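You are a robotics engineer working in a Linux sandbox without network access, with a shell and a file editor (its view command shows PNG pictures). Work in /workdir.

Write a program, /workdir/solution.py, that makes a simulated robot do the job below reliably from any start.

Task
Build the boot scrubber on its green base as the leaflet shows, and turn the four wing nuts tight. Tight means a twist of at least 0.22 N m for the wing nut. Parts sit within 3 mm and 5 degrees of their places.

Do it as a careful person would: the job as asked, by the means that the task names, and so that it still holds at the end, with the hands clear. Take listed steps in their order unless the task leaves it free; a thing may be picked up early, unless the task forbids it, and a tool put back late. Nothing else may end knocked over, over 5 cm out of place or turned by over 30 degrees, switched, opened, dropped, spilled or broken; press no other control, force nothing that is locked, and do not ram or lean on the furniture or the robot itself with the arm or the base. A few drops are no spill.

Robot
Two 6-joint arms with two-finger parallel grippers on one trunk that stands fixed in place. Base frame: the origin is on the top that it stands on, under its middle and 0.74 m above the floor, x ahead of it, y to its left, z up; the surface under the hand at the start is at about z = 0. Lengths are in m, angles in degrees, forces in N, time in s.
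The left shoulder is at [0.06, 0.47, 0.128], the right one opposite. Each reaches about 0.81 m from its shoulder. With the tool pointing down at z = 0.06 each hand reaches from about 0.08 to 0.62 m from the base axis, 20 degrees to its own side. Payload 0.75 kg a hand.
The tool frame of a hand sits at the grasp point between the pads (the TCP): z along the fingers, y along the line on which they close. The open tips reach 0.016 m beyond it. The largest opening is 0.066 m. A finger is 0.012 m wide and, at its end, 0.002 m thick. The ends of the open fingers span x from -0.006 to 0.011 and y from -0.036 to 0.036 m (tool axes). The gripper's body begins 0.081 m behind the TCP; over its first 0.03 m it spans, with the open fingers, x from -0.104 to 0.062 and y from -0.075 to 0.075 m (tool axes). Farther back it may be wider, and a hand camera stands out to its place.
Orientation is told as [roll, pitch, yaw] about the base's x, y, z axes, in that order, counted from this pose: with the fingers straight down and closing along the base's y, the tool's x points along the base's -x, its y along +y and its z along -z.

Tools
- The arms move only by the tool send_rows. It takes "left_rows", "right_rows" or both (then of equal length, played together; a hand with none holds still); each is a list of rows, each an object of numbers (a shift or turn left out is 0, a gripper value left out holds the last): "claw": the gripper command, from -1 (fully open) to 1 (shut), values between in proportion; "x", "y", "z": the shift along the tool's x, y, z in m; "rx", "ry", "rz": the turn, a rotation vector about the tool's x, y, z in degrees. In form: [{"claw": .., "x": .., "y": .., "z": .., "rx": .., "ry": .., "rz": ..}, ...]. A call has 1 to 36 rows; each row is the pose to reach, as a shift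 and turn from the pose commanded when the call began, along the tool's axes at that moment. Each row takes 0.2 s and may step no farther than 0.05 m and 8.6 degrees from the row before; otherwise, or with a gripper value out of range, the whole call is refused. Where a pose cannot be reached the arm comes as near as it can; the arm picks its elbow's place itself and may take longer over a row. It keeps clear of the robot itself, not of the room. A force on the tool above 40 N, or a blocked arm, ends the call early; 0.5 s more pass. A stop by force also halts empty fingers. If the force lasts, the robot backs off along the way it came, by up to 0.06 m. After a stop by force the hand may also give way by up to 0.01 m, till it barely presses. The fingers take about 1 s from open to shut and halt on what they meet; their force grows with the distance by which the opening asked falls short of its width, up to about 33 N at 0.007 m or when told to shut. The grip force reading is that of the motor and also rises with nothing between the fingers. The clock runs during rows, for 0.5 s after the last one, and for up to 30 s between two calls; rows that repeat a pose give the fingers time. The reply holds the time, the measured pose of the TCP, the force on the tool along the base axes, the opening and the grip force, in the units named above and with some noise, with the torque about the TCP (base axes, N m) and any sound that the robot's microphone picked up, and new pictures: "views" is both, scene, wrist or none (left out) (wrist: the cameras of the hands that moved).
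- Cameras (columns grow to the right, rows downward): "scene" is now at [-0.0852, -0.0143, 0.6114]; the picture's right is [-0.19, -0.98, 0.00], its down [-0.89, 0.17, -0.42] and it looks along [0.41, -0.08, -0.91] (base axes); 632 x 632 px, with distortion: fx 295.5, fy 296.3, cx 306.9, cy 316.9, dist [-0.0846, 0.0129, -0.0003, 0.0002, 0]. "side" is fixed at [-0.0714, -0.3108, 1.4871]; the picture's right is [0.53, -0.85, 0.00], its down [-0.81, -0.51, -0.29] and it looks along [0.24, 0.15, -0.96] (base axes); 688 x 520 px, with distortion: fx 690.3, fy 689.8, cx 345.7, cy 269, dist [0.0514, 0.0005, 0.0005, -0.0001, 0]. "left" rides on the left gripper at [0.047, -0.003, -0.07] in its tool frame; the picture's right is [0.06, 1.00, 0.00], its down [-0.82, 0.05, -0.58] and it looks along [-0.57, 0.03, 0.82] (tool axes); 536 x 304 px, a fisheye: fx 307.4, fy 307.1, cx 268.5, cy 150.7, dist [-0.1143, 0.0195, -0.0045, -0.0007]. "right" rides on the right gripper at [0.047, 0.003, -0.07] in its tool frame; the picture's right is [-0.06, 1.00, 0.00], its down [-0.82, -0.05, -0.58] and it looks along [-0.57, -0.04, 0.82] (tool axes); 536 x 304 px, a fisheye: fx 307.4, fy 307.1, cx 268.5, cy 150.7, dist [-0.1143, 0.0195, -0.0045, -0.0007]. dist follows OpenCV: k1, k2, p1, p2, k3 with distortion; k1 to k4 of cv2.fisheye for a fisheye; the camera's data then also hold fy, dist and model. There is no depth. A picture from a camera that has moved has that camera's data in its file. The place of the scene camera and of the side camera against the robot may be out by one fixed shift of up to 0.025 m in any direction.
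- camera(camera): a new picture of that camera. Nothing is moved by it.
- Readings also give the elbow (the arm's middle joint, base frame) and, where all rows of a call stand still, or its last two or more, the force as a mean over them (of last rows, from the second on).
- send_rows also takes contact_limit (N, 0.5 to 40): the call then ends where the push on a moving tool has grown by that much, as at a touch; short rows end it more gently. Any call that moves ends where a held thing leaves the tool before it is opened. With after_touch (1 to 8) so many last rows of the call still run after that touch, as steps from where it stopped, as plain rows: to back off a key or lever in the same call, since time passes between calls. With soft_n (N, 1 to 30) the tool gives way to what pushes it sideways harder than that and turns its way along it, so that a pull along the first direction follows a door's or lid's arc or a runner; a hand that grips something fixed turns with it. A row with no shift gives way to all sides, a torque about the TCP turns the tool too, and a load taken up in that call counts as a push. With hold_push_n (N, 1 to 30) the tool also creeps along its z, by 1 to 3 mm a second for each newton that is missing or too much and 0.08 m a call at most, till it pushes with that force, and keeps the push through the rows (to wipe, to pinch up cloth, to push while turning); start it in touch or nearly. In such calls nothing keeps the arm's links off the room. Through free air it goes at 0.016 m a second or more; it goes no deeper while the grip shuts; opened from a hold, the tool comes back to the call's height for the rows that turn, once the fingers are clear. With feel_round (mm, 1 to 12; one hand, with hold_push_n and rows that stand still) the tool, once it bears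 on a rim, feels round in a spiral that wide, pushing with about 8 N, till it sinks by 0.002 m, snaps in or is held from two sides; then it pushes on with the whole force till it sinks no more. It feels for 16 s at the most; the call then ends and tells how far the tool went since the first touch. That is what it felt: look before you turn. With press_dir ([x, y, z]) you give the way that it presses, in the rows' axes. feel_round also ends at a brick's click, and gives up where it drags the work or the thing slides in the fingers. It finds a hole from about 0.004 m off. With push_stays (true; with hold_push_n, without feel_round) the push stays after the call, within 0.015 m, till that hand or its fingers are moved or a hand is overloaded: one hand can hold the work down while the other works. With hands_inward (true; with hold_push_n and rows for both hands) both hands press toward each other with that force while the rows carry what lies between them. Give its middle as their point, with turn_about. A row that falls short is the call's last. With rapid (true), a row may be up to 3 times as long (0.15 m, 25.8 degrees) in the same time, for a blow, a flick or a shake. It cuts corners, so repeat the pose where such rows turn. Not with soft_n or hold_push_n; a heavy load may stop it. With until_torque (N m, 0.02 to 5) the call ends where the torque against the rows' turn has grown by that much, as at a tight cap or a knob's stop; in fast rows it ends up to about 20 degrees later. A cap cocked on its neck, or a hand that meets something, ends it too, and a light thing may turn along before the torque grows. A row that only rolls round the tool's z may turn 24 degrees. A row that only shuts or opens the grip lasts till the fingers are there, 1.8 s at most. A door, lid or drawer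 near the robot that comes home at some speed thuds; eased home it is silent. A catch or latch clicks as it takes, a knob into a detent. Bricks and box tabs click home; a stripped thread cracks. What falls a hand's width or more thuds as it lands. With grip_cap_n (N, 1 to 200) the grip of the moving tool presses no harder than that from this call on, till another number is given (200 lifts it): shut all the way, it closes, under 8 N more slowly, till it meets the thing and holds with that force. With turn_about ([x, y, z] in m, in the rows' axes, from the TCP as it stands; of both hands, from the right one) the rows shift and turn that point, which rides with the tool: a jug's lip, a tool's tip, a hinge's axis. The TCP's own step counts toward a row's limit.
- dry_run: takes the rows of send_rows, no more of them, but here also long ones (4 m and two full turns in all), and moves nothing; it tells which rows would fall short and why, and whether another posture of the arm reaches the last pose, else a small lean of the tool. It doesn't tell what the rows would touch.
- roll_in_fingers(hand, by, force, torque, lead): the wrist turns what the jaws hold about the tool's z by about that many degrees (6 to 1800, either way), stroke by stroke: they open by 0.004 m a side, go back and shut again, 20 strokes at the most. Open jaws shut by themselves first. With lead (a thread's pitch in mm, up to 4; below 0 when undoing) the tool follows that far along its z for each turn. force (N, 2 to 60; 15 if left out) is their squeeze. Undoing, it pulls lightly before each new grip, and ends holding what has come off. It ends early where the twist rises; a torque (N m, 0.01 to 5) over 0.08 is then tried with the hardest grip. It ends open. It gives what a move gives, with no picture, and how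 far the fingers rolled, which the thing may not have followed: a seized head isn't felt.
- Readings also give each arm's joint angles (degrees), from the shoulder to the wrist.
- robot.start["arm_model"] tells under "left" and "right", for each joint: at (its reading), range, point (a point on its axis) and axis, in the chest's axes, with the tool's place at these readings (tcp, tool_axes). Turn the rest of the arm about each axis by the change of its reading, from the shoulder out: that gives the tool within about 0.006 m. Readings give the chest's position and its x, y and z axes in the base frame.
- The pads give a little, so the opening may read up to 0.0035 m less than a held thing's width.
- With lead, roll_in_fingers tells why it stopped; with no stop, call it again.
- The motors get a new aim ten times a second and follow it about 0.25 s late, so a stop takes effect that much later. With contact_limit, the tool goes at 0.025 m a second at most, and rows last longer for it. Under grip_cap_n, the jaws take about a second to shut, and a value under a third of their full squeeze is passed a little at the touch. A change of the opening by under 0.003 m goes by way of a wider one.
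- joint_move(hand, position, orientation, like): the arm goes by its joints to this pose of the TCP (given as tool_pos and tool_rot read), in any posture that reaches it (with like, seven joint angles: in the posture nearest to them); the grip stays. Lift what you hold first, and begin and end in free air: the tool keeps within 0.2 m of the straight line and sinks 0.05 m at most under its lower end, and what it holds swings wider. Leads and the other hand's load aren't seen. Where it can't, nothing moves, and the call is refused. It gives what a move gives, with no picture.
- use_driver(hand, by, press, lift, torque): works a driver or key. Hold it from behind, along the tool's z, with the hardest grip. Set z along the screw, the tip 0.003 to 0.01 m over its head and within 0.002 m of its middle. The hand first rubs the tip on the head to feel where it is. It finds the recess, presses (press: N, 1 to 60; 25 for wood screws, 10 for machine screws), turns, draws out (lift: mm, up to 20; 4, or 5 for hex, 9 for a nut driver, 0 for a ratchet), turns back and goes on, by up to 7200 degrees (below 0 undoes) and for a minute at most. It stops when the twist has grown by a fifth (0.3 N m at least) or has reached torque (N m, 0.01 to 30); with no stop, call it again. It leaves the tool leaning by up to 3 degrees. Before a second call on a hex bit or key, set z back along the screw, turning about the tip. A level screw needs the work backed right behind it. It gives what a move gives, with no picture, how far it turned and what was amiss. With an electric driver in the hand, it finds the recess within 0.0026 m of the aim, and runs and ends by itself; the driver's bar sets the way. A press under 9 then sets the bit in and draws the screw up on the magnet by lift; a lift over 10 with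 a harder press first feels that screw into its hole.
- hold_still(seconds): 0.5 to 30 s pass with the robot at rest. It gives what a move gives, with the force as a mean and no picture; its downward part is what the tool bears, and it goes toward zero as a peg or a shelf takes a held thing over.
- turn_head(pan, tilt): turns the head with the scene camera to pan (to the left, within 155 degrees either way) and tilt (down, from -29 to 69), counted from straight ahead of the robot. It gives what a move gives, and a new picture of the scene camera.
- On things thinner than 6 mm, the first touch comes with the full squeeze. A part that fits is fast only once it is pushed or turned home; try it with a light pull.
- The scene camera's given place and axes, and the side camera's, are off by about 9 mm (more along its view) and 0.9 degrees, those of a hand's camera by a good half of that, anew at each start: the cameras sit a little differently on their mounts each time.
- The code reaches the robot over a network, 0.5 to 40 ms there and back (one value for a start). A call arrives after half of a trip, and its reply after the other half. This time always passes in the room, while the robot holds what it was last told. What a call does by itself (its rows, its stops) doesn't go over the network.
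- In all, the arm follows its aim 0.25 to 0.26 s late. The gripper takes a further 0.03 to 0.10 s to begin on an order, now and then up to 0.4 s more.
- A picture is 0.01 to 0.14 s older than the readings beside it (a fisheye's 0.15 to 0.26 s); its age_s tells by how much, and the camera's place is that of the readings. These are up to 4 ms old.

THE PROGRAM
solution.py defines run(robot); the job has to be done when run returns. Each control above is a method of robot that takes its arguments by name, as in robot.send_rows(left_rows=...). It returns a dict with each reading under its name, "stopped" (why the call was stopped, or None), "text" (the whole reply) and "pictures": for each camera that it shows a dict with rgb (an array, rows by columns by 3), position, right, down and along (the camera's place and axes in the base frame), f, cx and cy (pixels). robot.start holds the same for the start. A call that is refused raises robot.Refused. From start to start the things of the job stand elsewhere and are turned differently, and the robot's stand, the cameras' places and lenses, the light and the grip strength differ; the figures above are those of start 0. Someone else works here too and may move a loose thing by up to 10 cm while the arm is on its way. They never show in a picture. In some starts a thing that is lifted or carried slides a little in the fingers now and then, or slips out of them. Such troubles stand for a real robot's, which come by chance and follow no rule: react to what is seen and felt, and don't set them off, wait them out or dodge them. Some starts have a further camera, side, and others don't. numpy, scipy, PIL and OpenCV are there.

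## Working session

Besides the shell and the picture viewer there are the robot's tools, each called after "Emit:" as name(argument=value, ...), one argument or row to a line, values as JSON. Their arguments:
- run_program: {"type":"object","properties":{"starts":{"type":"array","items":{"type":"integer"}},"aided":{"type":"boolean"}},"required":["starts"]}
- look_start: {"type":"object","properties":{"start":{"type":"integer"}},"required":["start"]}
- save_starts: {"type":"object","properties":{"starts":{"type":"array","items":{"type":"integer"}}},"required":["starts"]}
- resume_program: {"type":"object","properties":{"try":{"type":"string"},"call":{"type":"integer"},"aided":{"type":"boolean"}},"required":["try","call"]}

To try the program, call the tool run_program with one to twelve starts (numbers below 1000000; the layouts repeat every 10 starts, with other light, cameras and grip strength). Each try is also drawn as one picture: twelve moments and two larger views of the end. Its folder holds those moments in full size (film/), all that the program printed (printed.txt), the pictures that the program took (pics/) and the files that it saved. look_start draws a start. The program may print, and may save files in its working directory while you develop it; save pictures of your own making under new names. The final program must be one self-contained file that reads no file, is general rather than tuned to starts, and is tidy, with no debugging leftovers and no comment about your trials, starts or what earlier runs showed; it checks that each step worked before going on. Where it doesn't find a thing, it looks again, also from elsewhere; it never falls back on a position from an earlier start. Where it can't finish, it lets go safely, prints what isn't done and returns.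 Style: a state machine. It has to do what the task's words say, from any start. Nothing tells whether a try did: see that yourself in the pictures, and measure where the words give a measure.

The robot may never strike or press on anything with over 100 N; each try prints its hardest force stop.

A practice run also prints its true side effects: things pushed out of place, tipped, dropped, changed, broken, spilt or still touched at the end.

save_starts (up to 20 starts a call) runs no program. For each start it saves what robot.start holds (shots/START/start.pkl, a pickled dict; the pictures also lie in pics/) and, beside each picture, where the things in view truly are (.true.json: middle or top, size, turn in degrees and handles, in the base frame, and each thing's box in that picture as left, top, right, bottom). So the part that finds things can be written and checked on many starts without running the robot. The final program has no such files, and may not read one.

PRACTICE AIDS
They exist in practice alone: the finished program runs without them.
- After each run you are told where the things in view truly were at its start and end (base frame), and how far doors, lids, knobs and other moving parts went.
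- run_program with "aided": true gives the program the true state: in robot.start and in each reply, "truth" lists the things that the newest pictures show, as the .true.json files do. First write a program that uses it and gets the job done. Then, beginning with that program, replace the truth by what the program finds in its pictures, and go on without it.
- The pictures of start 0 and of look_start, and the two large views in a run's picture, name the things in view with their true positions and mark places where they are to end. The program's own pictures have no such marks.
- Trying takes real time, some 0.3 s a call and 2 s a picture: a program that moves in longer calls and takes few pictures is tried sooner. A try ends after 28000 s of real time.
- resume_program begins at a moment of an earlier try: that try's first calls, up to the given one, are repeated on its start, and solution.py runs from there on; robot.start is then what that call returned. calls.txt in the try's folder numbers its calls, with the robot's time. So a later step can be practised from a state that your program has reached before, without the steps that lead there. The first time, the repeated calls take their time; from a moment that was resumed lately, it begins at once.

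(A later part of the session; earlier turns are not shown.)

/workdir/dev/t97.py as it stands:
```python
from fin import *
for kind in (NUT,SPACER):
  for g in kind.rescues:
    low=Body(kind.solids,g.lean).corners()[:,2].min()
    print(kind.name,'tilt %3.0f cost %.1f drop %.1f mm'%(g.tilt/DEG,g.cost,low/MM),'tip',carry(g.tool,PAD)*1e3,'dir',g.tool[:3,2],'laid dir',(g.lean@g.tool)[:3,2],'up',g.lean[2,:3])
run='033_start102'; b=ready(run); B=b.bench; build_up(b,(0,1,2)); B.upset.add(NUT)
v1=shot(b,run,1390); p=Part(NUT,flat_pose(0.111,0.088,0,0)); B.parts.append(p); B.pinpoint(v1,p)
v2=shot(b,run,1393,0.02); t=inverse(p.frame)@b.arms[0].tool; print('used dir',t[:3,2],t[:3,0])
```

View /workdir/v/a.jpg

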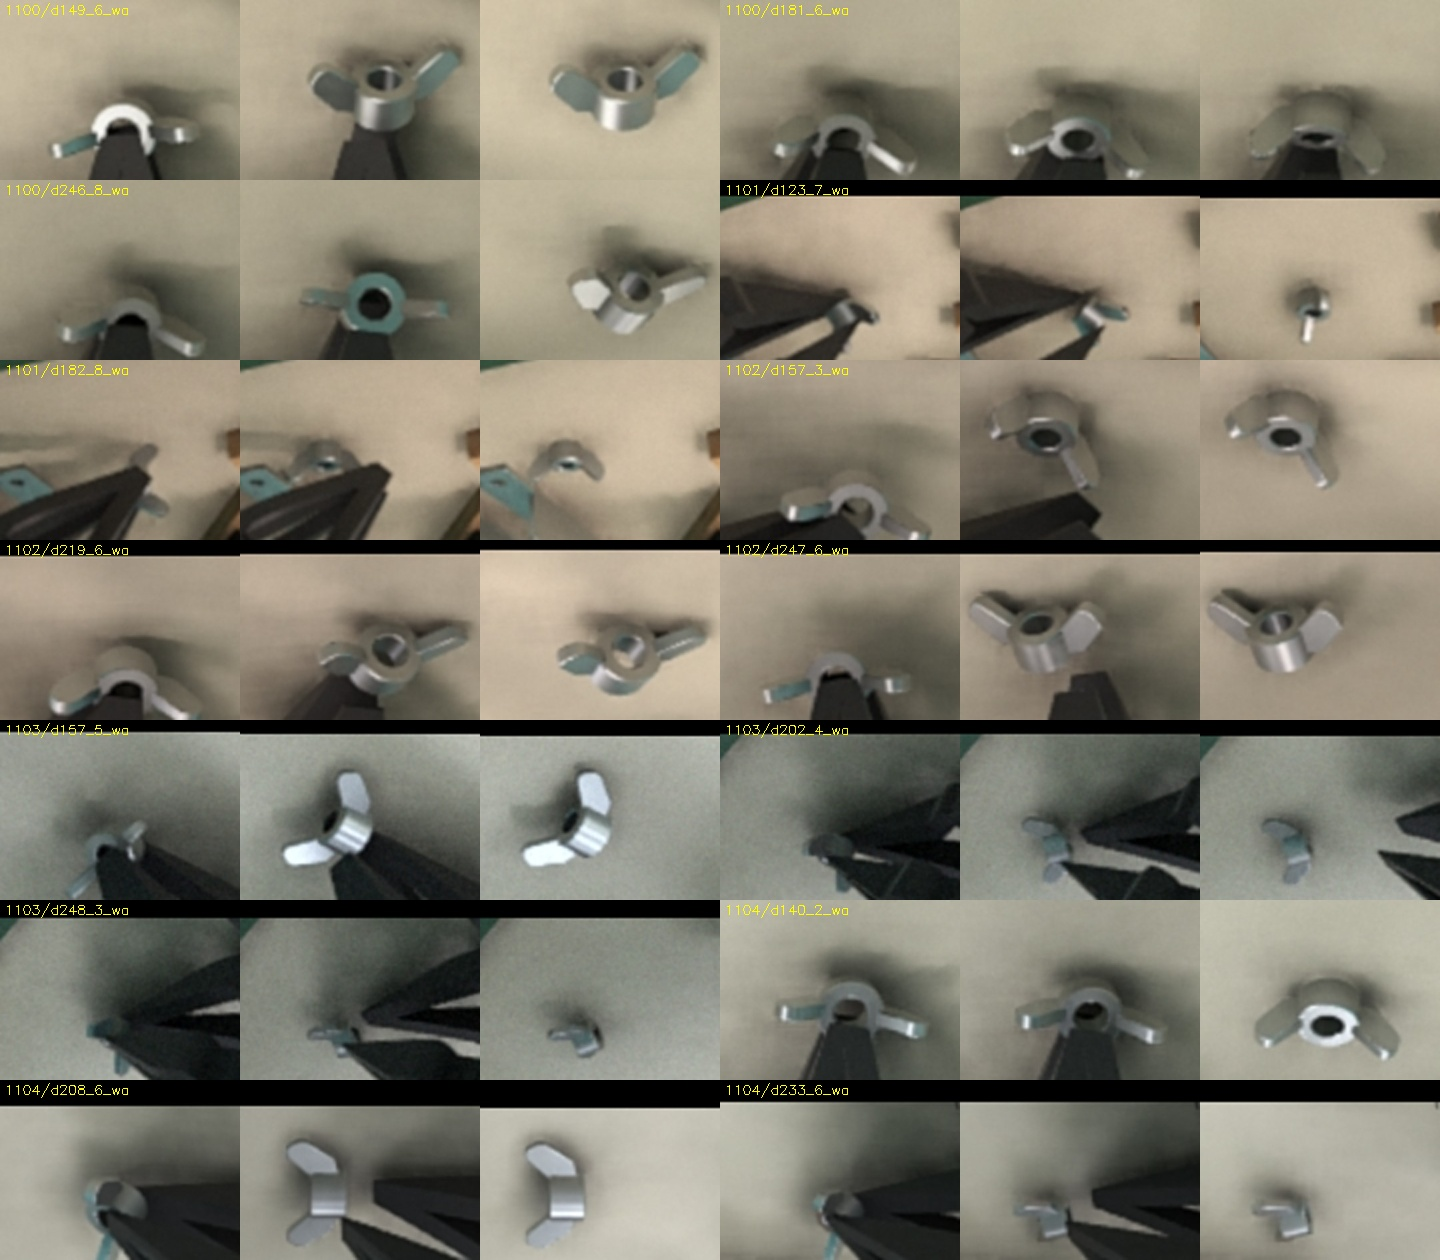

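```bash
cd /workdir; grep -n -B14 "WATCH" runs/035_start1103/log.txt | cut -c1-220 | head -70; cat src/g_arm.py | sed -n 1,200p; sed -n 20,27p src/e_parts.py; cd dev; python3 t97.py | tail -30
```

```text
317-[141 445 c52]   still_there True
318-[142 447 c52]      glide l z 58.8 err [-0.4 -0.6 -0.4 -0.1  0.2  0. ] F [-0.1, -0.2, 0.6] o 20.3 
319-[143 450 c52]      glide l z 26.4 err [-1.8 -1.   0.4 -0.1  0.1 -0.2] F [0.3, -1.3, 3.3] o 20.3 
320-[144 452 c52]      glide l z 21.7 err [ 0.3  0.6 -0.4 -0.1  0.2 -0.3] F [-0.4, 0.3, 1.3] o 20.3 
321-[145 452 c53]      open l 0.0 -> 10.7
322-[146 455 c53]      glide l z 82.5 err [ 0.7  0.2 -0.1  0.  -0.1  0.2] F [0.4, -0.1, -3.4] o 10.7 
323-[146 455 c53] GOT S [ 0.38 -0.93 -0.02] True
324-[146 455 c53] == lay_down
325-[148 464 c53]      glide l z 24.1 err [-0.1 -0.6  0.1 -0.1  0.1 -0.2] F [-0.1, -0.6, 1.2] o 10.7 
326-[149 466 c53]      glide l z 19.1 err [ 0.3  0.5  3.1  0.3 -0.3 -0.1] F [0.8, 3.2, 9.7] o 10.7 
327-[151 480 c53]   go_and_see r True
328-[153 482 c53]      open l 19.0 -> 18.7
329-[155 484 c53]      glide l z 25.6 err [ 1.3  2.1 -0.9  0.3  0.1  0.1] F [1.8, 2.7, 1.5] o 18.7 
330-[156 487 c53]      glide l z 55.2 err [ 0.6  1.7 -0.7 -0.3  0.1  0.2] F [1.4, -0.7, -3.4] o 18.7 
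331:[157 487 c53] WATCH d157_5_watch.jpg
--
461-[186 574 c65]      glide l z 26.5 err [-1.  -0.2  1.1 -0.3 -0.1 -0.1] F [-0.7, -1.2, 1.8] o 20.3 
462-[187 576 c65]      glide l z 21.9 err [ 1.5  0.3  0.7 -0.1 -0.   0.3] F [-0.6, 0.4, 0.6] o 20.3 
463-[188 577 c65]      glide l z 21.9 err [ 0.  -0.  -0.7  0.   0.  -0. ] F [0.3, -1.1, 0.7] o 20.3 
464-[189 578 c65]      open l 0.0 -> 10.7
465-[190 581 c65]      glide l z 82.6 err [ 0.2  1.3 -0.6  0.1 -0.2  0.2] F [0.2, 0.3, -4.2] o 10.7 
466-[190 581 c65] GOT S [ 0.38 -0.93 -0.02] True
467-[190 581 c65] == lay_down
468-[193 590 c65]      glide l z 24.3 err [-0.3 -0.3  0.8 -0.2  0.4  0. ] F [0.8, -0.4, 1.3] o 10.7 
469-[194 591 c65]      glide l z 19.3 err [-0.3  0.1  1.8  0.1  0.4  0. ] F [-0.7, 1.3, 8.4] o 10.7 
470-[196 606 c66]   go_and_see r True
471-[198 606 c66]      open l 19.0 -> 18.7
472-[200 609 c66]      glide l z 24.6 err [-0.1  0.  -1.8  0.  -0.2  0.3] F [0.0, 5.0, 1.4] o 18.7 
473-[201 611 c66] !! send_rows  {} ['left hand out of reach, approached as far as the arm can']
474-[201 611 c66]      glide l z 53.5 err [ 10.4  29.2 -22.    0.1  -0.1   0.1] F [-0.1, 4.3, 1.0] o 18.7 
475:[202 611 c66] WATCH d202_4_watch.jpg
--
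605-[230 693 c77]      glide l z 21.8 err [ 1.3 -1.5  1.2 -0.2 -0.1  0.2] F [3.4, 2.2, 10.1] o 20.0 
606-[231 694 c77]      glide l z 21.8 err [-1.7 -1.2 -0.2 -0.  -0.  -0.4] F [0.2, -0.4, 1.2] o 19.5 
607-[232 695 c77]      glide l z 21.8 err [-1.   1.  -0.8  0.4 -0.  -0.3] F [0.8, -2.6, -0.6] o 19.5 
608-[233 697 c77]      glide l z 21.8 err [-0.8  0.5 -0.5  0.1  0.2 -0. ] F [-1.1, -0.5, -0.3] o 19.5 
609-[234 698 c77]      open l 0.0 -> 10.7
610-[235 700 c77]      glide l z 82.5 err [-0.1  0.7 -0.8  0.2 -0.1 -0. ] F [-1.0, -1.4, -4.1] o 10.7 
611-[235 700 c77] GOT S [-0.37 -0.93 -0.01] True
612-[235 700 c77] == lay_down
613-[238 710 c77]      glide l z 24.2 err [-1.   0.7 -1.2  0.3  0.4  0.2] F [-0.1, 1.0, 1.7] o 10.7 
614-[239 711 c77]      glide l z 19.2 err [-0.6  0.4  2.5  0.1  0.3 -0. ] F [-0.6, 2.5, 11.0] o 10.7 
615-[242 727 c78]   go_and_see r True
616-[244 728 c78]      open l 19.0 -> 18.7
617-[246 731 c78]      glide l z 25.4 err [-0.8  0.5 -1.   0.3 -0.   0.2] F [0.3, 4.4, 1.7] o 18.7 
618-[247 733 c78]      glide l z 54.7 err [ 0.3  1.1 -0.9  0.1  0.3  0.4] F [-0.1, 5.2, 0.2] o 18.7 
619:[248 733 c78] WATCH d248_3_watch.jpg
# ---------------------------------------------------------------- driving one arm

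WIDE_OPEN, EMPTY = 0.066, 1.5 * MM
PAD = np.array([3.6, 0, 16]) * MM
FRICTION = np.array([0.26, 0, 0, 0.15, 0.1, 0.15]) * DEG
SAG_PER_TORQUE, FRICTION_PER_SAG = 0.155 * DEG, 0.64
JOINT_SIGNS = {"left": np.array([-1, 1, 1, -1, 1, -1]), "right": np.ones(6)}


class Setback(Exception):
    """A step did not work out; the state machine decides how to go on."""


def check_reach(path):
    if np.isnan(path).any():
        raise Setback("a pose is out of reach")


def between(start, end, fractions):
    step = gap(end, start)
    return [nudged(start, step * fraction) for fraction in fractions]


def eased(count):
    """Fractions of a way that start and end gently."""
    return (1 - np.cos(np.linspace(0, np.pi, int(np.ceil(count * np.pi / 2)) + 2)[1:])) / 2


class Arm:
    """Knows where an arm truly is, and brings it to a pose in spite of its soft joints."""

    def __init__(self, robot, side):
        self.robot, self.side = robot, side
        self.lens = View(robot.start["pictures"][side])
        self.given_mount = inverse(read_pose(robot.start, side)) @ self.lens.given
        self.mount, self.calibration, self.correction = self.given_mount, np.zeros(6), np.zeros(6)
        self.finger_sighting, self.base_sightings = None, []
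        self.load, self.trim = 0.0, np.zeros((2, 6))
        self.shut = False
        self.note(robot.start)
        self.lose_aim()

    def note(self, reply):
        self.reply, self.opening = reply, reply[self.side + "_opening"]
        self.reading = joints_for(self.side, read_pose(reply, self.side))

    def lose_aim(self):
        """After a stop the commanded pose is only known roughly."""
        self.aim, self.aim_age = self.reading + self.lag_band(self.reading).mean(0), np.inf

    def correct(self, tool=None):
        """Takes the hand to be at the pose where it was seen; with none, goes by the calibration alone."""
        self.correction = 0 if tool is None else joints_for(self.side, tool) - self.reading - self.calibration

    @property
    def offsets(self):
        return self.calibration + self.correction

    @property
    def joints(self):
        return self.reading + self.offsets

    @property
    def tool(self):
        return tool_pose(self.side, self.joints)

    def effort(self, tool, start=None):
        """Roughly the seconds that the way to a pose takes."""
        change = abs(joints_for(self.side, tool) - (self.joints if start is None else start))
        return (change / DEG / (20, 20, 20, 30, 30, 30)).max()

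    def bodies(self, joints=None, opening=None):
        return arm_bodies(self.side, self.joints if joints is None else joints,
                          self.opening if opening is None else opening)

    def reaches(self, tool, margin=2 * DEG):
        reading = joints_for(self.side, tool) - self.offsets
        return bool(((reading > LOWEST + margin) & (reading < HIGHEST - margin)).all())

    def leaned(self, tool):
        """The pose, leaned about the fingertips as little as it takes to be within easy reach."""
        tip = carry(tool, PAD)
        axis = np.cross(unit((tip - SHOULDERS[self.side]) * (1, 1, 0)), Z)
        for angle in np.arange(0, 8, 0.25) * DEG:
            result = pose(tip, turn(axis * angle)) @ pose(-tip) @ tool
            if joints_for(self.side, result)[2] - self.offsets[2] > 33 * DEG:
                break
        return result

    def look(self):
        view = View(self.robot.camera(camera=self.side)["pictures"][self.side])
        self.reading = joints_for(self.side, view.given @ inverse(self.given_mount))
        view.frame, view.screens = self.tool @ self.mount, finger_bodies(self.tool, self.opening)
        return view

    def imagine(self, tool):
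        """The camera as it would stand with the open hand at a pose; its picture is not to be used."""
        self.lens.frame, self.lens.screens = tool @ self.mount, finger_bodies(tool, WIDE_OPEN)
        return self.lens

    def lag_band(self, joints):
        """By how much the command has to lead a joint that moves down (first row) or up."""
        links = link_poses(self.side, joints)
        outward = links[0][:3, 0]
        elbow, wrist, tool = ((links[i][:3, 3] - SHOULDERS[self.side]) @ outward for i in (2, 4, 6))
        moments = 0.86 * wrist + (0.41 + self.load) * tool + np.array([0.81, -1.27 - self.load]) * elbow
        sag = np.r_[0, -SAG_PER_TORQUE * 9.81 * moments, 0, 0, 0]
        friction = FRICTION + FRICTION_PER_SAG * abs(sag)
        return sag + np.outer(SIGNS, friction) + self.trim

    def send(self, aims, opening=None, **options):
        """Sends commanded joint angles as rows. Returns why the call was stopped, if it was."""
        back = inverse(tool_pose(self.side, self.aim))
        rows = []
        for aim in aims:
            step = (gap(back @ tool_pose(self.side, aim), pose()) / (1, 1, 1, DEG, DEG, DEG)).round(6)
            rows.append(dict(zip(("x", "y", "z", "rx", "ry", "rz"), map(float, step))))
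        if opening is not None:
            rows[0]["claw"] = float(np.clip(1 - 2 * opening / WIDE_OPEN, -1, 1))
            self.shut = opening == 0
        self.note(self.robot.send_rows(**{self.side + "_rows": rows}, **options))
        self.aim, self.aim_age = aims[-1], self.aim_age + 1
        if "left the tool" in (self.reply["stopped"] or ""):
            self.shut = False
        if self.reply["stopped"] or any("out of reach" in key for key in self.reply):
            self.lose_aim()
        return self.reply["stopped"]

    def play(self, path, opening=None, free=True, **options):
        """Follows true joint angles. A move through free air also teaches how the joints lag."""
        check_reach(path)
        last, (low, high) = self.reading, self.lag_band(self.reading)
        slack = np.clip((self.aim - last - low) / np.maximum(high - low, 1e-4), 0, 1)
        aims, speed = [self.aim], 3 if options.get("rapid") else 1
        for joints in np.array(path) - self.offsets:
            slack = np.clip(slack + (joints - last) / (0.12 * DEG), 0, 1)
            low, high = self.lag_band(joints)
            aim, last = joints + low + slack * (high - low), joints
            aims += list(np.linspace(aims[-1], aim, int(self.stride(aims[-1], aim) / speed) + 2)[1:])
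        for first in range(1, len(aims), 36):
            if self.aim is not aims[first - 1]:
                return "out of reach"
            if self.send(aims[first:first + 36], opening, **options):
                return self.reply["stopped"]
        if free:
            short = np.clip(last - self.reading, -0.5 * DEG, 0.5 * DEG)
            gain = 0.35 + 0.08 * np.array([slack < 0.2, slack > 0.8])
            self.trim = np.clip(0.95 * self.trim + gain * short, -0.8 * DEG, 0.8 * DEG)
        return None

    def stride(self, start, end):
        """The length of a move, in the longest rows that the robot takes."""
        rates = np.array([jacobian(self.side, joints) @ (end - start) for joints in np.linspace(start, end, 3)])
        return max(norm(rates[:, :3]).max() / 0.047, norm(rates[:, 3:]).max() / (8.2 * DEG))

    def glide(self, tool, speed=0.1, **options):
        """Moves in a straight line."""
        if self.aim_age == np.inf and options.get("free", True):
            self.renew_aim()
        step = gap(tool, self.tool)
        count = max(norm(step[:3]) / (0.2 * speed), norm(step[3:]) / (6.5 * DEG))
        poses = between(self.tool, tool, eased(count)) + [tool]
        return self.play([joints_for(self.side, frame) for frame in poses], **options)

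    def swing(self, waypoints, **options):
        """Moves through free air by the joints."""
        check_reach(waypoints)
        if self.aim_age > 8:
            self.renew_aim()
        path = [self.joints]
        for joints in waypoints:
            start = path[-1]
            path += [start + (joints - start) * fraction for fraction in eased(1.13 * self.stride(start, joints))]
        return self.play(path[1:] + path[-1:], **options)

    def renew_aim(self):
        """Rows count from the commanded pose, of which one slowly loses track; this tells it anew."""
        frame = tool_pose(self.side, self.aim)
        angles = Rotation.from_matrix(frame[:3, :3] @ DOWN).as_euler("xyz", degrees=True)
        like = np.insert(self.aim * JOINT_SIGNS[self.side] / DEG, 2, 0)
        with contextlib.suppress(self.robot.Refused):
            self.note(self.robot.joint_move(hand=self.side, position=frame[:3, 3].tolist(),
                                            orientation=angles.tolist(), like=like.tolist()))
            self.aim_age = np.inf if self.reply["stopped"] else 0

    def miss(self, tool, points):
        return norm((carry(tool, points) - carry(self.tool, points)) * (1, 1, 0.4)).max()

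    def settle(self, tool, points, tolerance, tries=4):
        """Corrects the pose till the given points of the tool's frame are near enough to their places."""
        for _ in range(tries):
            if self.miss(tool, points) < tolerance or self.glide(tool, 0.01, contact_limit=15):
                break
        return self.miss(tool, points)

    def set_opening(self, opening):
        self.send([self.aim], opening)
        return self.opening


SIDE_BRUSH = [box((-85, 85), (-17, 17), (0, 40), WOOD), box((-50, 50), (17, 46), (4, 36), YELLOW, False),
              *(mouth(68 * a, 0, 40, 4.4) for a in SIGNS)]
COVER_STRIP = [box((-85, 85), (-14, 14), (0, 8), GREEN), *(mouth(68 * a, 0, 8, 4.4) for a in SIGNS)]
RACK = [box((38 * a, 52 * a), (-22, 22), (0, RACK_TOP - 3), CLUTTER, False) for a in SIGNS]
SPACER_TUBE = [lathe(0, 0, [(10.9, 0), (10.9, 35)], BLACK, 24), *(mouth(0, 0, z, 4.5) for z in (0, 35))]
WING = np.array([(8, 2), (15, 5.5), (19.5, 14), (19.3, 17), (17.3, 19), (13.5, 17.7), (8, 11.5)])
WING_NUT = [lathe(0, 0, [(8.8, 0.2), (8.5, 11.9)], STEEL), mouth(0, 0, 12, 8.5, RIDGE), mouth(0, 0, 12.1, 4.4),
            mouth(0, 0, 0.15, 8.7, RIDGE), mouth(0, 0, 0.05, 4.4),
wing nut tilt  42 cost 4.2 drop 0.0 mm tip [ 0.    -0.     7.654] dir [-0.669  0.     0.743] laid dir [ 0.669 -0.    -0.743] up [ 0.995  0.    -0.105]
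wing nut tilt  42 cost 4.2 drop 0.0 mm tip [ 0.    -0.     7.654] dir [-0.669  0.     0.743] laid dir [ 0.669 -0.    -0.743] up [ 0.995  0.    -0.105]
wing nut tilt  42 cost 4.2 drop 0.0 mm tip [ 0.    -0.     7.654] dir [0.669 0.    0.743] laid dir [-0.669 -0.    -0.743] up [-0.995  0.    -0.105]
spacer tube tilt  45 cost 4.5 drop 0.0 mm tip [ 3.     0.    20.536] dir [ 0.707 -0.    -0.707] laid dir [ 0.707 -0.    -0.707] up [0. 0. 1.]
spacer tube tilt  58 cost 11.1 drop 10.5 mm tip [ 3.    0.   21.24] dir [ 0.848 -0.    -0.53 ] laid dir [ 0.848 -0.    -0.53 ] up [0. 0. 1.]
spacer tube tilt  68 cost 11.4 drop 9.2 mm tip [ 3.     0.    21.636] dir [ 0.927 -0.    -0.375] laid dir [ 0.848 -0.    -0.53 ] up [-0.174  0.     0.985]
spacer tube tilt  76 cost 11.9 drop 8.6 mm tip [ 3.     0.    21.851] dir [ 0.97  -0.    -0.242] laid dir [ 0.848 -0.    -0.53 ] up [-0.309  0.     0.951]
spacer tube tilt  45 cost 4.5 drop 0.0 mm tip [ 3.     0.    20.536] dir [ 0.707  0.    -0.707] laid dir [ 0.707  0.    -0.707] up [0. 0. 1.]
spacer tube tilt  58 cost 5.8 drop 0.0 mm tip [ 3.    0.   21.24] dir [ 0.848  0.    -0.53 ] laid dir [ 0.848  0.    -0.53 ] up [0. 0. 1.]
spacer tube tilt  68 cost 6.8 drop 0.0 mm tip [ 3.     0.    21.636] dir [ 0.927  0.    -0.375] laid dir [ 0.848  0.    -0.53 ] up [-0.174  0.     0.985]
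spacer tube tilt  76 cost 7.6 drop 0.0 mm tip [ 3.     0.    21.851] dir [ 0.97   0.    -0.242] laid dir [ 0.848  0.    -0.53 ] up [-0.309  0.     0.951]
spacer tube tilt  45 cost 4.5 drop 0.0 mm tip [ 3.    -0.    14.464] dir [0.707 0.    0.707] laid dir [ 0.707 -0.    -0.707] up [ 0.  0. -1.]
spacer tube tilt  58 cost 11.1 drop 10.5 mm tip [ 3.   -0.   13.76] dir [0.848 0.    0.53 ] laid dir [ 0.848 -0.    -0.53 ] up [ 0.  0. -1.]
spacer tube tilt  68 cost 11.4 drop 9.2 mm tip [ 3.    -0.    13.364] dir [0.927 0.    0.375] laid dir [ 0.848 -0.    -0.53 ] up [-0.174  0.    -0.985]
spacer tube tilt  76 cost 11.9 drop 8.6 mm tip [ 3.    -0.    13.149] dir [0.97  0.    0.242] laid dir [ 0.848 -0.    -0.53 ] up [-0.309  0.    -0.951]
spacer tube tilt  45 cost 4.5 drop 0.0 mm tip [ 3.    -0.    14.464] dir [0.707 0.    0.707] laid dir [ 0.707 -0.    -0.707] up [ 0.  0. -1.]
spacer tube tilt  58 cost 5.8 drop 0.0 mm tip [ 3.   -0.   13.76] dir [0.848 0.    0.53 ] laid dir [ 0.848 -0.    -0.53 ] up [ 0.  0. -1.]
spacer tube tilt  68 cost 6.8 drop 0.0 mm tip [ 3.    -0.    13.364] dir [0.927 0.    0.375] laid dir [ 0.848 -0.    -0.53 ] up [-0.174  0.    -0.985]
spacer tube tilt  76 cost 7.6 drop 0.0 mm tip [ 3.    -0.    13.149] dir [0.97  0.    0.242] laid dir [ 0.848 -0.    -0.53 ] up [-0.309  0.    -0.951]
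spacer tube tilt  30 cost 17.0 drop 0.0 mm tip [ 1.5  0.  17.5] dir [ 0.866 -0.5   -0.   ] laid dir [ 0.    -0.5   -0.866] up [-1.  0.  0.]
spacer tube tilt  15 cost 15.5 drop 0.0 mm tip [ 2.706  0.    17.5  ] dir [ 0.966 -0.259 -0.   ] laid dir [ 0.    -0.259 -0.966] up [-1.  0.  0.]
spacer tube tilt   0 cost 14.0 drop 0.0 mm tip [ 4.   0.  17.5] dir [ 1.  0. -0.] laid dir [ 0.  0. -1.] up [-1.  0.  0.]
spacer tube tilt  15 cost 15.5 drop 0.0 mm tip [ 2.706  0.    17.5  ] dir [ 0.966  0.259 -0.   ] laid dir [ 0.     0.259 -0.966] up [-1.  0.  0.]
spacer tube tilt  30 cost 17.0 drop 0.0 mm tip [ 1.5  0.  17.5] dir [ 0.866  0.5   -0.   ] laid dir [ 0.     0.5   -0.866] up [-1.  0.  0.]
spacer tube tilt  30 cost 17.0 drop 0.0 mm tip [ 1.5  0.  17.5] dir [0.866 0.5   0.   ] laid dir [ 0.     0.5   -0.866] up [-1.  0.  0.]
spacer tube tilt  15 cost 15.5 drop 0.0 mm tip [ 2.706  0.    17.5  ] dir [ 0.966  0.259 -0.   ] laid dir [ 0.     0.259 -0.966] up [-1.  0.  0.]
spacer tube tilt   0 cost 14.0 drop 0.0 mm tip [ 4.   0.  17.5] dir [ 1.  0. -0.] laid dir [ 0.  0. -1.] up [-1.  0.  0.]
spacer tube tilt  15 cost 15.5 drop 0.0 mm tip [ 2.706  0.    17.5  ] dir [ 0.966 -0.259 -0.   ] laid dir [-0.    -0.259 -0.966] up [-1.  0.  0.]
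spacer tube tilt  30 cost 17.0 drop 0.0 mm tip [ 1.5  0.  17.5] dir [ 0.866 -0.5   -0.   ] laid dir [-0.    -0.5   -0.866] up [-1.  0.  0.]
used dir [ 0.002  1.    -0.001] [-1.     0.002  0.   ]
```

```bash
cd /workdir; head -c 1500 runs/035_start1103/calls.txt; echo; ls runs/035_start1103 runs/035_start1103/pics | grep -v "^d[0-9]" | head -30; cat dev/dbg.py | head -80; for s in runs/035_start110*; do echo $s; grep -B8 "WATCH" $s/log.txt | grep -B1 -A0 "go_and_see\|WATCH" | cut -c1-140; done | head -150
```

```text
1 1.3 s joint_move
2 9.1 s send_rows
3 10.8 s send_rows
4 12.7 s send_rows
5 12.7 s camera
6 14.2 s send_rows
7 14.2 s camera
8 15.7 s send_rows
9 15.7 s camera
10 19.3 s joint_move
11 27.1 s send_rows
12 30.6 s send_rows
13 32.3 s send_rows
14 32.3 s camera
15 33.8 s send_rows
16 33.8 s camera
17 35.3 s send_rows
18 35.4 s camera
19 39.5 s turn_head
20 41.0 s turn_head
21 42.9 s turn_head
22 51.1 s send_rows
23 51.8 s send_rows
24 51.8 s camera
25 58.3 s send_rows
26 58.3 s camera
27 65.1 s send_rows
28 65.1 s camera
29 66.0 s joint_move
30 69.7 s send_rows
31 69.7 s camera
32 76.5 s send_rows
33 76.5 s camera
34 84.5 s send_rows
35 86.4 s send_rows
36 94.2 s send_rows
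37 99.7 s send_rows
38 99.7 s camera
39 102.2 s send_rows
40 102.2 s camera
41 105.2 s send_rows
42 105.2 s camera
43 106.3 s joint_move
44 108.2 s send_rows
45 108.2 s camera
46 110.5 s send_rows
47 110.5 s camera
48 118.8 s send_rows
49 124.1 s send_rows
50 125.9 s turn_head
51 128.8 s turn_head
52 130.7 s turn_head
53 139.6 s send_rows
54 143.8 s send_rows
55 143.8 s camera
56 148.0 s send_rows
57 148.0 s camera
58 149.6 s send_rows
59 152.6 s send_rows
60 154.1 s send_rows
61 155.2 s send_rows
62 157.9 s send_rows
63 158.9 s joint_move
64 166.4 s send_rows
65 167.3 s send_rows
66 168.2 s send_rows
67 176.1 s send_rows
68 182.2 s send_rows
69 183.6 s turn_head
70 192.8 s send_rows
71 198.6 s send_rows
72 198.6 s camera
73 202.8 s send_rows
74 202.8 s camera
75 210.6 s send_rows
76 213.1 s send_rows
77 220.9
runs/035_start1103:
calls.txt
film
film.png
hunt_112.pkl
hunt_79.pkl
log.txt
moves.pkl
pics
printed.txt
solution.py
state_112.pkl
state_136.pkl
state_159.pkl
state_180.pkl
state_204.pkl
state_223.pkl
state_250.pkl
state_49.pkl
state_66.pkl
state_79.pkl
state_98.pkl

runs/035_start1103/pics:
000_left.json
000_left.png
000_right.json
000_right.png
000_scene.json
000_scene.png
from lib import *
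SC=np.array([1e3,1e3,1e3,1/DEG,1/DEG,1/DEG])
_log=[None]; CALLS=[0]; NOW=[0.0]; TRUTH={}; _n=[0]
def log(*a):
    if _log[0] is None: _log[0]=open('log.txt','a')
    print('[%d %.0f c%.0f]'%(CALLS[0],NOW[0],time.process_time()),*[np.round(x,2) if isinstance(x,(np.ndarray,float)) else x for x in a],file=_log[0],flush=True)
class Spy:
    def __init__(s,robot): s._r=robot; s.start=robot.start; s.Refused=robot.Refused; s.last=robot.start
    def __getattr__(s,name):
        f=getattr(s._r,name)
        def g(**k):
            r=f(**k); CALLS[0]+=1; NOW[0]=r.get('time_s',NOW[0]); s.last=r
            if r.get('truth'): TRUTH['now']=r['truth']
            t=r.get('text','')
            if r.get('stopped') or 'out of reach' in t or any(not a.startswith(('left','right','chest','pictures','truth','text','head','time_s','stopped','taken','stops so far')) for a in r): log('!!',name,(r.get('stopped') or '')[:90],{a:b for a,b in r.items() if not a.startswith(('left','right','chest','pictures','truth','text','head','time_s','stopped','stops so far'))},[a for a in r if 'reach' in a])
            return r
        return g
def overlay(view,bodies,scene,scale=1.0):
    im=cv2.resize(np.ascontiguousarray(view.rgb[...,::-1]),None,fx=scale,fy=scale,interpolation=cv2.INTER_CUBIC)
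    for b in bodies:
        e=Edges(view,b,scene)
        if not len(e.points): continue
        off,tr=e.search(2)
        for p,o,t in zip(e.pixels,off,tr):
            c=(0,255,0) if t>0.25 and abs(o)<0.5 else (0,255,255) if t>0.25 and abs(o)<1 else (0,0,255) if t>0.25 else (255,0,255)
            q=(p+0.5)*scale-0.5; cv2.circle(im,(int(q[0]*8),int(q[1]*8)),6,c,-1,cv2.LINE_AA,3)
    return im
def snap(tag,ims):
    h=max(i.shape[0] for i in ims); name='d%03d_%d_%s.jpg'%(CALLS[0],_n[0],tag); _n[0]=(_n[0]+1)%10
    cv2.imwrite(name,np.hstack([np.pad(i,((0,h-i.shape[0]),(0,0),(0,0))) for i in ims]),[1,90]); return name
_fit=fit
def fit(sightings,beliefs,reaches=(6,3,2)):
    s=_fit(sightings,beliefs,reaches); tag=sys._getframe(1).f_code.co_name
    if tag not in ('place_head','find_leaflet','sight_fingers'):
        V=list(dict.fromkeys(v for v,_,_ in sightings))
        name=snap(tag,[overlay(v,[b for w,b,_ in sightings if w is v],[c for w,_,c in sightings if w is v][0],1.5) for v in V])
    else: name=tag
    if tag!='place_head': log('   fit',name,' '.join('%.0f/%.0f'%tuple(x[:2]) for x in s),*['| '+' '.join('%.1f'%x for x in b.strain()*b.sigma*SC) for b in beliefs])
    return s
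def truth_of(part):
    name=part.kind.name.split()[-2:]; c=carry(part.frame,(lambda p:(p.min(0)+p.max(0))/2)(np.concatenate([s.corners for s in part.solids])))
    T=[t for t in TRUTH.get('now',[]) if name[0] in t['name']]
    if not T: return 'no truth'
    t=min(T,key=lambda t:norm(np.array(t['centre'])-c))
    return 'truth-est %s yaw %.1f'%(((np.array(t['centre'])-c)*1e3).round(1),wrap(t['yaw']*DEG-yaw_of(part.frame),np.pi/2)/DEG)
def save_state(b):
    c=b.cell; B=b.bench
    pickle.dump(dict(arms=[(a.calibration,a.mount,a.trim,a.finger_sighting,a.base_sightings) for a in b.arms],base=B.base.frame,leaf=[l.frame for l in B.leaflet],head=(B.head_shift,B.head_turn),
        parts=[(p.kind.name,p.frame,p.seat) for p in B.parts],astray=[p.astray for p in B.parts],racks=[r.frame for r in B.racks],upset=[k.name for k in B.upset],unexplained=B.unexplained,step=None if b.surveyed_for is None else [k.name for k in b.surveyed_for],calls=CALLS[0]),open('state_%d.pkl'%CALLS[0],'wb'))
def load_state(b,path):
    S=pickle.load(open(path,'rb')); B=b.bench; CALLS[0]=S['calls']
    for a,s in zip(b.arms,S['arms']): a.calibration,a.mount,a.trim,a.finger_sighting,a.base_sightings=s; a.lose_aim()
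    B.base=Body(BASE,S['base']); B.leaflet=[Body(LEAFLET,f) for f in S['leaf']]; B.head_shift,B.head_turn=S['head']; B.parts=[]
    for n,f,seat in S['parts']:
        p=Part([k for k in SEARCH_ORDER if k.name==n][0],f); p.seat=seat; B.parts.append(p); p.solids=SPUN_NUT if seat is not None and p.kind is NUT else p.solids
    for p,a in zip(B.parts,S.get('astray',[])): p.astray=a
    b.surveyed_for=[k for k in SEARCH_ORDER if k.name in S['step']] if isinstance(S['step'],list) else None; b.ready=True
    B.upset={k for k in SEARCH_ORDER if k.name in S.get('upset',[])}; B.racks=[Body(RACK,flattened(f)) for f in S.get('racks',[])]; B.unexplained=S.get('unexplained',B.unexplained)
def wrap_log(cls,name,after):
    f=getattr(cls,name)
    def g(self,*a,**k):
        r=f(self,*a,**k); after(self,r,*a,**k); return r
    g.__name__=name; setattr(cls,name,g)
def _glide(arm,r,tool,*a,**k):
    if VERBOSE: log('     glide',arm.side[0],'z %.1f'%(tool[2,3]*1e3),'err',(gap(arm.tool,tool)*SC).round(1),'F',arm.reply[arm.side+'_wrist_force'],'o %.1f'%(arm.opening*1e3),'STOP' if r else '')
VERBOSE=True
wrap_log(Arm,'glide',_glide)
wrap_log(Cell,'survey',lambda c,r,*a,**k:log('stock',' '.join('%s(%d,%d)'%(p.kind.name[:3],*(p.frame[:2,3]*1e3)) for p in c.bench.parts if p.seat is None)))
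wrap_log(Cell,'adjust',lambda c,r:log('adjust',r,c.bench.base.frame[:3,3]*1e3,yaw_of(c.bench.base.frame)/DEG))
wrap_log(Builder,'measure_held',lambda b,r,**k:log('  held %.2f'%r,b.watching,'from target',(gap(b.move.part.frame,b.move.target)*SC).round(1),'in hand',(gap(inverse(b.move.grip.tool@b.cell.held[b.move.arm][1]),pose())*SC).round(1)))
_ag=agreement
def agreement(view,body,scene):
    a=_ag(view,body,scene); log('   agree %.2f'%a,sys._getframe(1).f_code.co_name); return a
MOVES=[]
_send=Arm.send
def send(arm,aims,opening=None,**o):
    before=(NOW[0],arm.aim,arm.reading,arm.aim_age<np.inf); r=_send(arm,aims,opening,**o)
    MOVES.append((arm.side,before,np.array(aims,np.float32),NOW[0],arm.reading,arm.load,bool(r),sys._getframe(1).f_locals.get('free',False),sys._getframe(1).f_locals.get('last'),arm.trim.copy(),o)); return r
Arm.send=send
def drive(robot,resume=None,until=None,prepare=None):
runs/035_start1100
[141 435 c46]      glide r z 18.8 err [ 0.5  0.9  1.8 -0.  -0.1  0.1] F [1.0, -1.1, 6.2] o 10.5 
[143 446 c46]   go_and_see l True
--
[148 452 c46]      glide r z 56.0 err [ 0.2  0.1  0.7  0.3 -0.2 -0. ] F [0.6, 2.7, -1.8] o 18.7 
[149 452 c46] WATCH d149_6_watch.jpg
--
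[172 544 c53]      glide r z 20.0 err [ 0.3 -0.5 -0.2  0.   0.1 -0.3] F [-0.8, -2.4, 6.2] o 10.5 
[174 557 c53]   go_and_see l True
--
[180 562 c53]      glide r z 52.0 err [ 42.5  16.2 -30.6  -0.    0.   -0.3] F [0.1, 0.9, -1.5] o 19.5 
[181 562 c53] WATCH d181_6_watch.jpg
--
[238 766 c76]      glide r z 19.6 err [ 0.2  0.4  0.6 -0.1 -0.1  0.1] F [-0.7, -0.8, 6.4] o 10.5 
[240 778 c76]   go_and_see l True
--
[245 785 c76]      glide r z 54.1 err [ 0.5 -0.4  0.2  0.   0.3 -0.4] F [-0.5, 4.9, -2.8] o 18.7 
[246 785 c76] WATCH d246_8_watch.jpg
runs/035_start1101
[114 322 c33]      glide l z 19.4 err [ 1.6 -1.4  1.7 -0.2 -0.7 -0.1] F [1.2, -0.9, 10.5] o 10.6 
[117 339 c33]   go_and_see r True
--
[122 346 c33]      glide l z 54.8 err [-0.9  0.7 -0.5  0.  -0.3  0.1] F [-4.7, 2.7, 1.0] o 18.8 
[123 346 c33] WATCH d123_7_watch.jpg
--
[172 497 c52]      glide l z 29.8 err [ 0.2 -0.8  1.  -0.1 -0.2  0.3] F [1.3, -0.7, 0.6] o 16.5 
[176 514 c53]   go_and_see r True
--
[181 521 c53]      glide l z 74.8 err [-0.8 -0.6 -0.7 -0.1  0.2 -0.2] F [-5.0, 1.9, 0.1] o 24.5 
[182 521 c53] WATCH d182_8_watch.jpg
runs/035_start1102
[148 433 c57]      glide r z 33.0 err [-0.2 -0.3  4.7  0.  -0.   0.1] F [-1.1, 1.1, 1.2] o 10.4 
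[150 447 c57]   go_and_see l True
--
[156 454 c57]      glide r z 59.4 err [-0.2 -0.7 -0.1  0.1  0.3 -0. ] F [-0.6, 3.6, -3.1] o 19.6 
[157 454 c57] WATCH d157_3_watch.jpg
--
[211 632 c78]      glide r z 19.4 err [-0.6 -0.9  1.2  0.2  0.   0.1] F [-0.7, -3.6, 4.1] o 10.6 
[213 647 c79]   go_and_see l True
--
[218 653 c79]      glide r z 55.1 err [ 0.6  0.2 -0.4  0.3 -0.1  0.2] F [1.8, 4.1, -4.0] o 18.6 
[219 653 c79] WATCH d219_6_watch.jpg
--
[238 721 c85]      glide r z 18.5 err [-1.1 -0.7  9.5 -0.2  0.3  0.3] F [0.3, 0.3, 1.5] o 10.6 
[240 736 c85]   go_and_see l True
--
[246 743 c85]      glide r z 57.6 err [ 0.   0.4 -1.6 -0.   0.5 -0.3] F [-0.4, 3.8, -3.5] o 18.6 
[247 743 c85] WATCH d247_6_watch.jpg
runs/035_start1103
[149 466 c53]      glide l z 19.1 err [ 0.3  0.5  3.1  0.3 -0.3 -0.1] F [0.8, 3.2, 9.7] o 10.7 
[151 480 c53]   go_and_see r True
--
[156 487 c53]      glide l z 55.2 err [ 0.6  1.7 -0.7 -0.3  0.1  0.2] F [1.4, -0.7, -3.4] o 18.7 
[157 487 c53] WATCH d157_5_watch.jpg
--
[194 591 c65]      glide l z 19.3 err [-0.3  0.1  1.8  0.1  0.4  0. ] F [-0.7, 1.3, 8.4] o 10.7 
[196 606 c66]   go_and_see r True
--
[201 611 c66]      glide l z 53.5 err [ 10.4  29.2 -22.    0.1  -0.1   0.1] F [-0.1, 4.3, 1.0] o 18.7 
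[202 611 c66] WATCH d202_4_watch.jpg
--
[239 711 c77]      glide l z 19.2 err [-0.6  0.4  2.5  0.1  0.3 -0. ] F [-0.6, 2.5, 11.0] o 10.7 
[242 727 c78]   go_and_see r True
--
[247 733 c78]      glide l z 54.7 err [ 0.3  1.1 -0.9  0.1  0.3  0.4] F [-0.1, 5.2, 0.2] o 18.7 
[248 733 c78] WATCH d248_3_watch.jpg
runs/035_start1104
[132 380 c48]      glide r z 19.8 err [ 0.8  0.3  1.3 -0.2 -0.2  0.1] F [-0.6, -1.1, 5.1] o 10.6 
[134 394 c48]   go_and_see l True
--
[139 400 c48]      glide r z 55.6 err [ 0.8  0.6  0.   0.2 -0.2 -0. ] F [-0.8, 4.9, -2.6] o 18.6 
[140 400 c48] WATCH d140_2_watch.jpg
--
[198 609 c72]      glide l z 19.7 err [ 0.1 -0.7  2.4 -0.  -0.1 -0. ] F [-0.3, 1.2, 12.4] o 10.6 
[202 627 c72]   go_and_see r True
--
[207 633 c72]      glide l z 54.7 err [ 1.4  1.2 -0.6  0.  -0.   0.4] F [2.7, 2.3, 0.4] o 18.6 
[208 633 c72] WATCH d208_6_watch.jpg
--
[224 686 c78]      glide l z 19.8 err [-1.1 -0.2  1.1  0.   0.1 -0.2] F [-4.0, 2.4, 10.6] o 10.6 
[227 703 c78]   go_and_see r True
--
[232 710 c78]      glide l z 53.7 err [-0.5  1.  -1.4  0.2 -0.1  0.2] F [1.1, -0.1, -3.1] o 18.6 
[233 710 c78] WATCH d233_6_watch.jpg
runs/035_start1105
[212 626 c84]      glide r z 19.1 err [ 2.1  1.1  2.6  0.4 -0.1 -0.4] F [0.0, -2.5, 6.5] o 10.7 
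[215 642 c85]   go_and_see l True
--
[220 648 c85]      glide r z 56.2 err [ 1.1  0.5 -0.2  0.2 -0.4  0.2] F [1.2, 3.0, -2.3] o 18.9 
[221 648 c85] WATCH d221_9_watch.jpg
--
[239 715 c91]      glide r z 19.9 err [-0.3 -0.6  0.6  0.1  0.1 -0.5] F [-2.6, -3.9, 8.9] o 10.7 
[241 730 c92]   go_and_see l True
--
[247 734 c92]      glide r z 53.7 err [ 41.8  16.2 -31.7  -0.1   0.4  -0.4] F [0.6, -0.6, -1.4] o 18.9 
[248 734 c92] WATCH d248_9_watch.jpg
runs/035_start1106
[133 363 c41]      glide r z 22.2 err [ 1.   0.2  2.5 -0.  -0.1 -0.2] F [0.1, -2.6, 9.9] o 10.4 
[136 377 c41]   go_and_see l True
--
[141 384 c42]      glide r z 57.1 err [ 1.4 -0.4 -0.9 -0.2 -0.2  0.3] F [0.4, 4.1, -3.3] o 19.5 
[142 384 c42] WATCH d142_9_watch.jpg
--
[160 455 c48]      glide l z 19.1 err [-0.9 -0.6  1.3 -0.2  0.2 -0.1] F [-1.5, -1.5, 7.7] o 10.4 
[163 471 c49]   go_and_see r True
--
[168 478 c49]      glide l z 54.2 err [ 1.   0.2 -1.1 -0.  -0.1  0.4] F [0.3, 0.4, -3.5] o 18.5 
[169 478 c49] WATCH d169_9_watch.jpg
--
[203 578 c60]      glide l z 19.5 err [ 0.3  1.   1.4  0.3 -0.1 -0. ] F [3.0, 5.1, 5.1] o 10.7 
[205 594 c60]   go_and_see r True
--
[210 601 c60]      glide l z 53.5 err [ 0.5  0.4 -0.1 -0.   0.2  0.2] F [0.8, 0.0, -3.2] o 18.7 
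[211 601 c60] WATCH d211_8_watch.jpg
--
[244 702 c72]      glide l z 18.9 err [-0.4 -0.7  1.3 -0.2  0.2  0.3] F [0.9, 0.2, 5.1] o 10.7 
[246 717 c72]   go_and_see r True
--
[251 724 c72]      glide l z 54.3 err [ 0.   1.8 -0.6  0.2  0.   0.3] F [0.9, -0.9, -3.0] o 18.7 
[252 724 c72] WATCH d252_7_watch.jpg
runs/035_start1107
[96 273 c31]      glide r z 19.4 err [-1.   0.   7.4 -0.3  0.1  0.2] F [-0.8, 0.0, 1.6] o 10.5 
[98 286 c31]   go_and_see l True
--
[104 293 c31]      glide r z 55.9 err [ 0.5  0.2 -0.4 -0.1  0.4 -0.1] F [0.4, 3.2, -2.9] o 18.5 
[105 293 c31] WATCH d105_0_watch.jpg
--
[125 370 c38]      glide l z 19.3 err [-0.3 -0.7  1.9 -0.5  0.2 -0. ] F [-0.8, 4.5, 10.9] o 10.5 
[127 385 c38]   go_and_see r True
--
[132 392 c38]      glide l z 54.6 err [-1.1 -0.2 -0.3 -0.   0.5  0. ] F [-0.8, -2.6, -2.7] o 18.5 
[133 392 c38] WATCH d133_0_watch.jpg
--
[152 469 c45]      glide r z 19.6 err [-1.7  0.6  3.   0.2  0.1  0.5] F [-0.9, -4.8, 12.5] o 10.5 
[155 485 c45]   go_and_see l True
--
[160 493 c45]      glide r z 56.3 err [-0.3 -0.3 -1.  -0.1  0.4  0.1] F [-0.8, 3.5, -2.2] o 18.5 
[161 493 c45] WATCH d161_0_watch.jpg
--
[185 582 c55]      glide l z 19.2 err [-0.5 -1.8  1.6 -0.1  0.3 -0. ] F [0.2, -0.1, 4.0] o 10.5 
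[187 597 c56]   go_and_see r True
--
[192 604 c56]      glide l z 55.3 err [-0.5 -1.  -0.  -0.1  0.3 -0.1] F [-0.6, -4.5, -2.3] o 18.5 
[193 604 c56] WATCH d193_2_watch.jpg
--
[213 685 c62]      glide r z 19.6 err [-0.2  0.3  7.2  0.1 -0.1 -0. ] F [0.0, -0.3, 0.3] o 10.5 
[216 700 c62]   go_and_see l True
--
[222 707 c62]      glide r z 56.5 err [-0.4  0.7 -0.2  0.   0.4 -0.1] F [-1.1, 2.9, -2.3] o 18.5 
[223 707 c62] WATCH d223_2_watch.jpg
```

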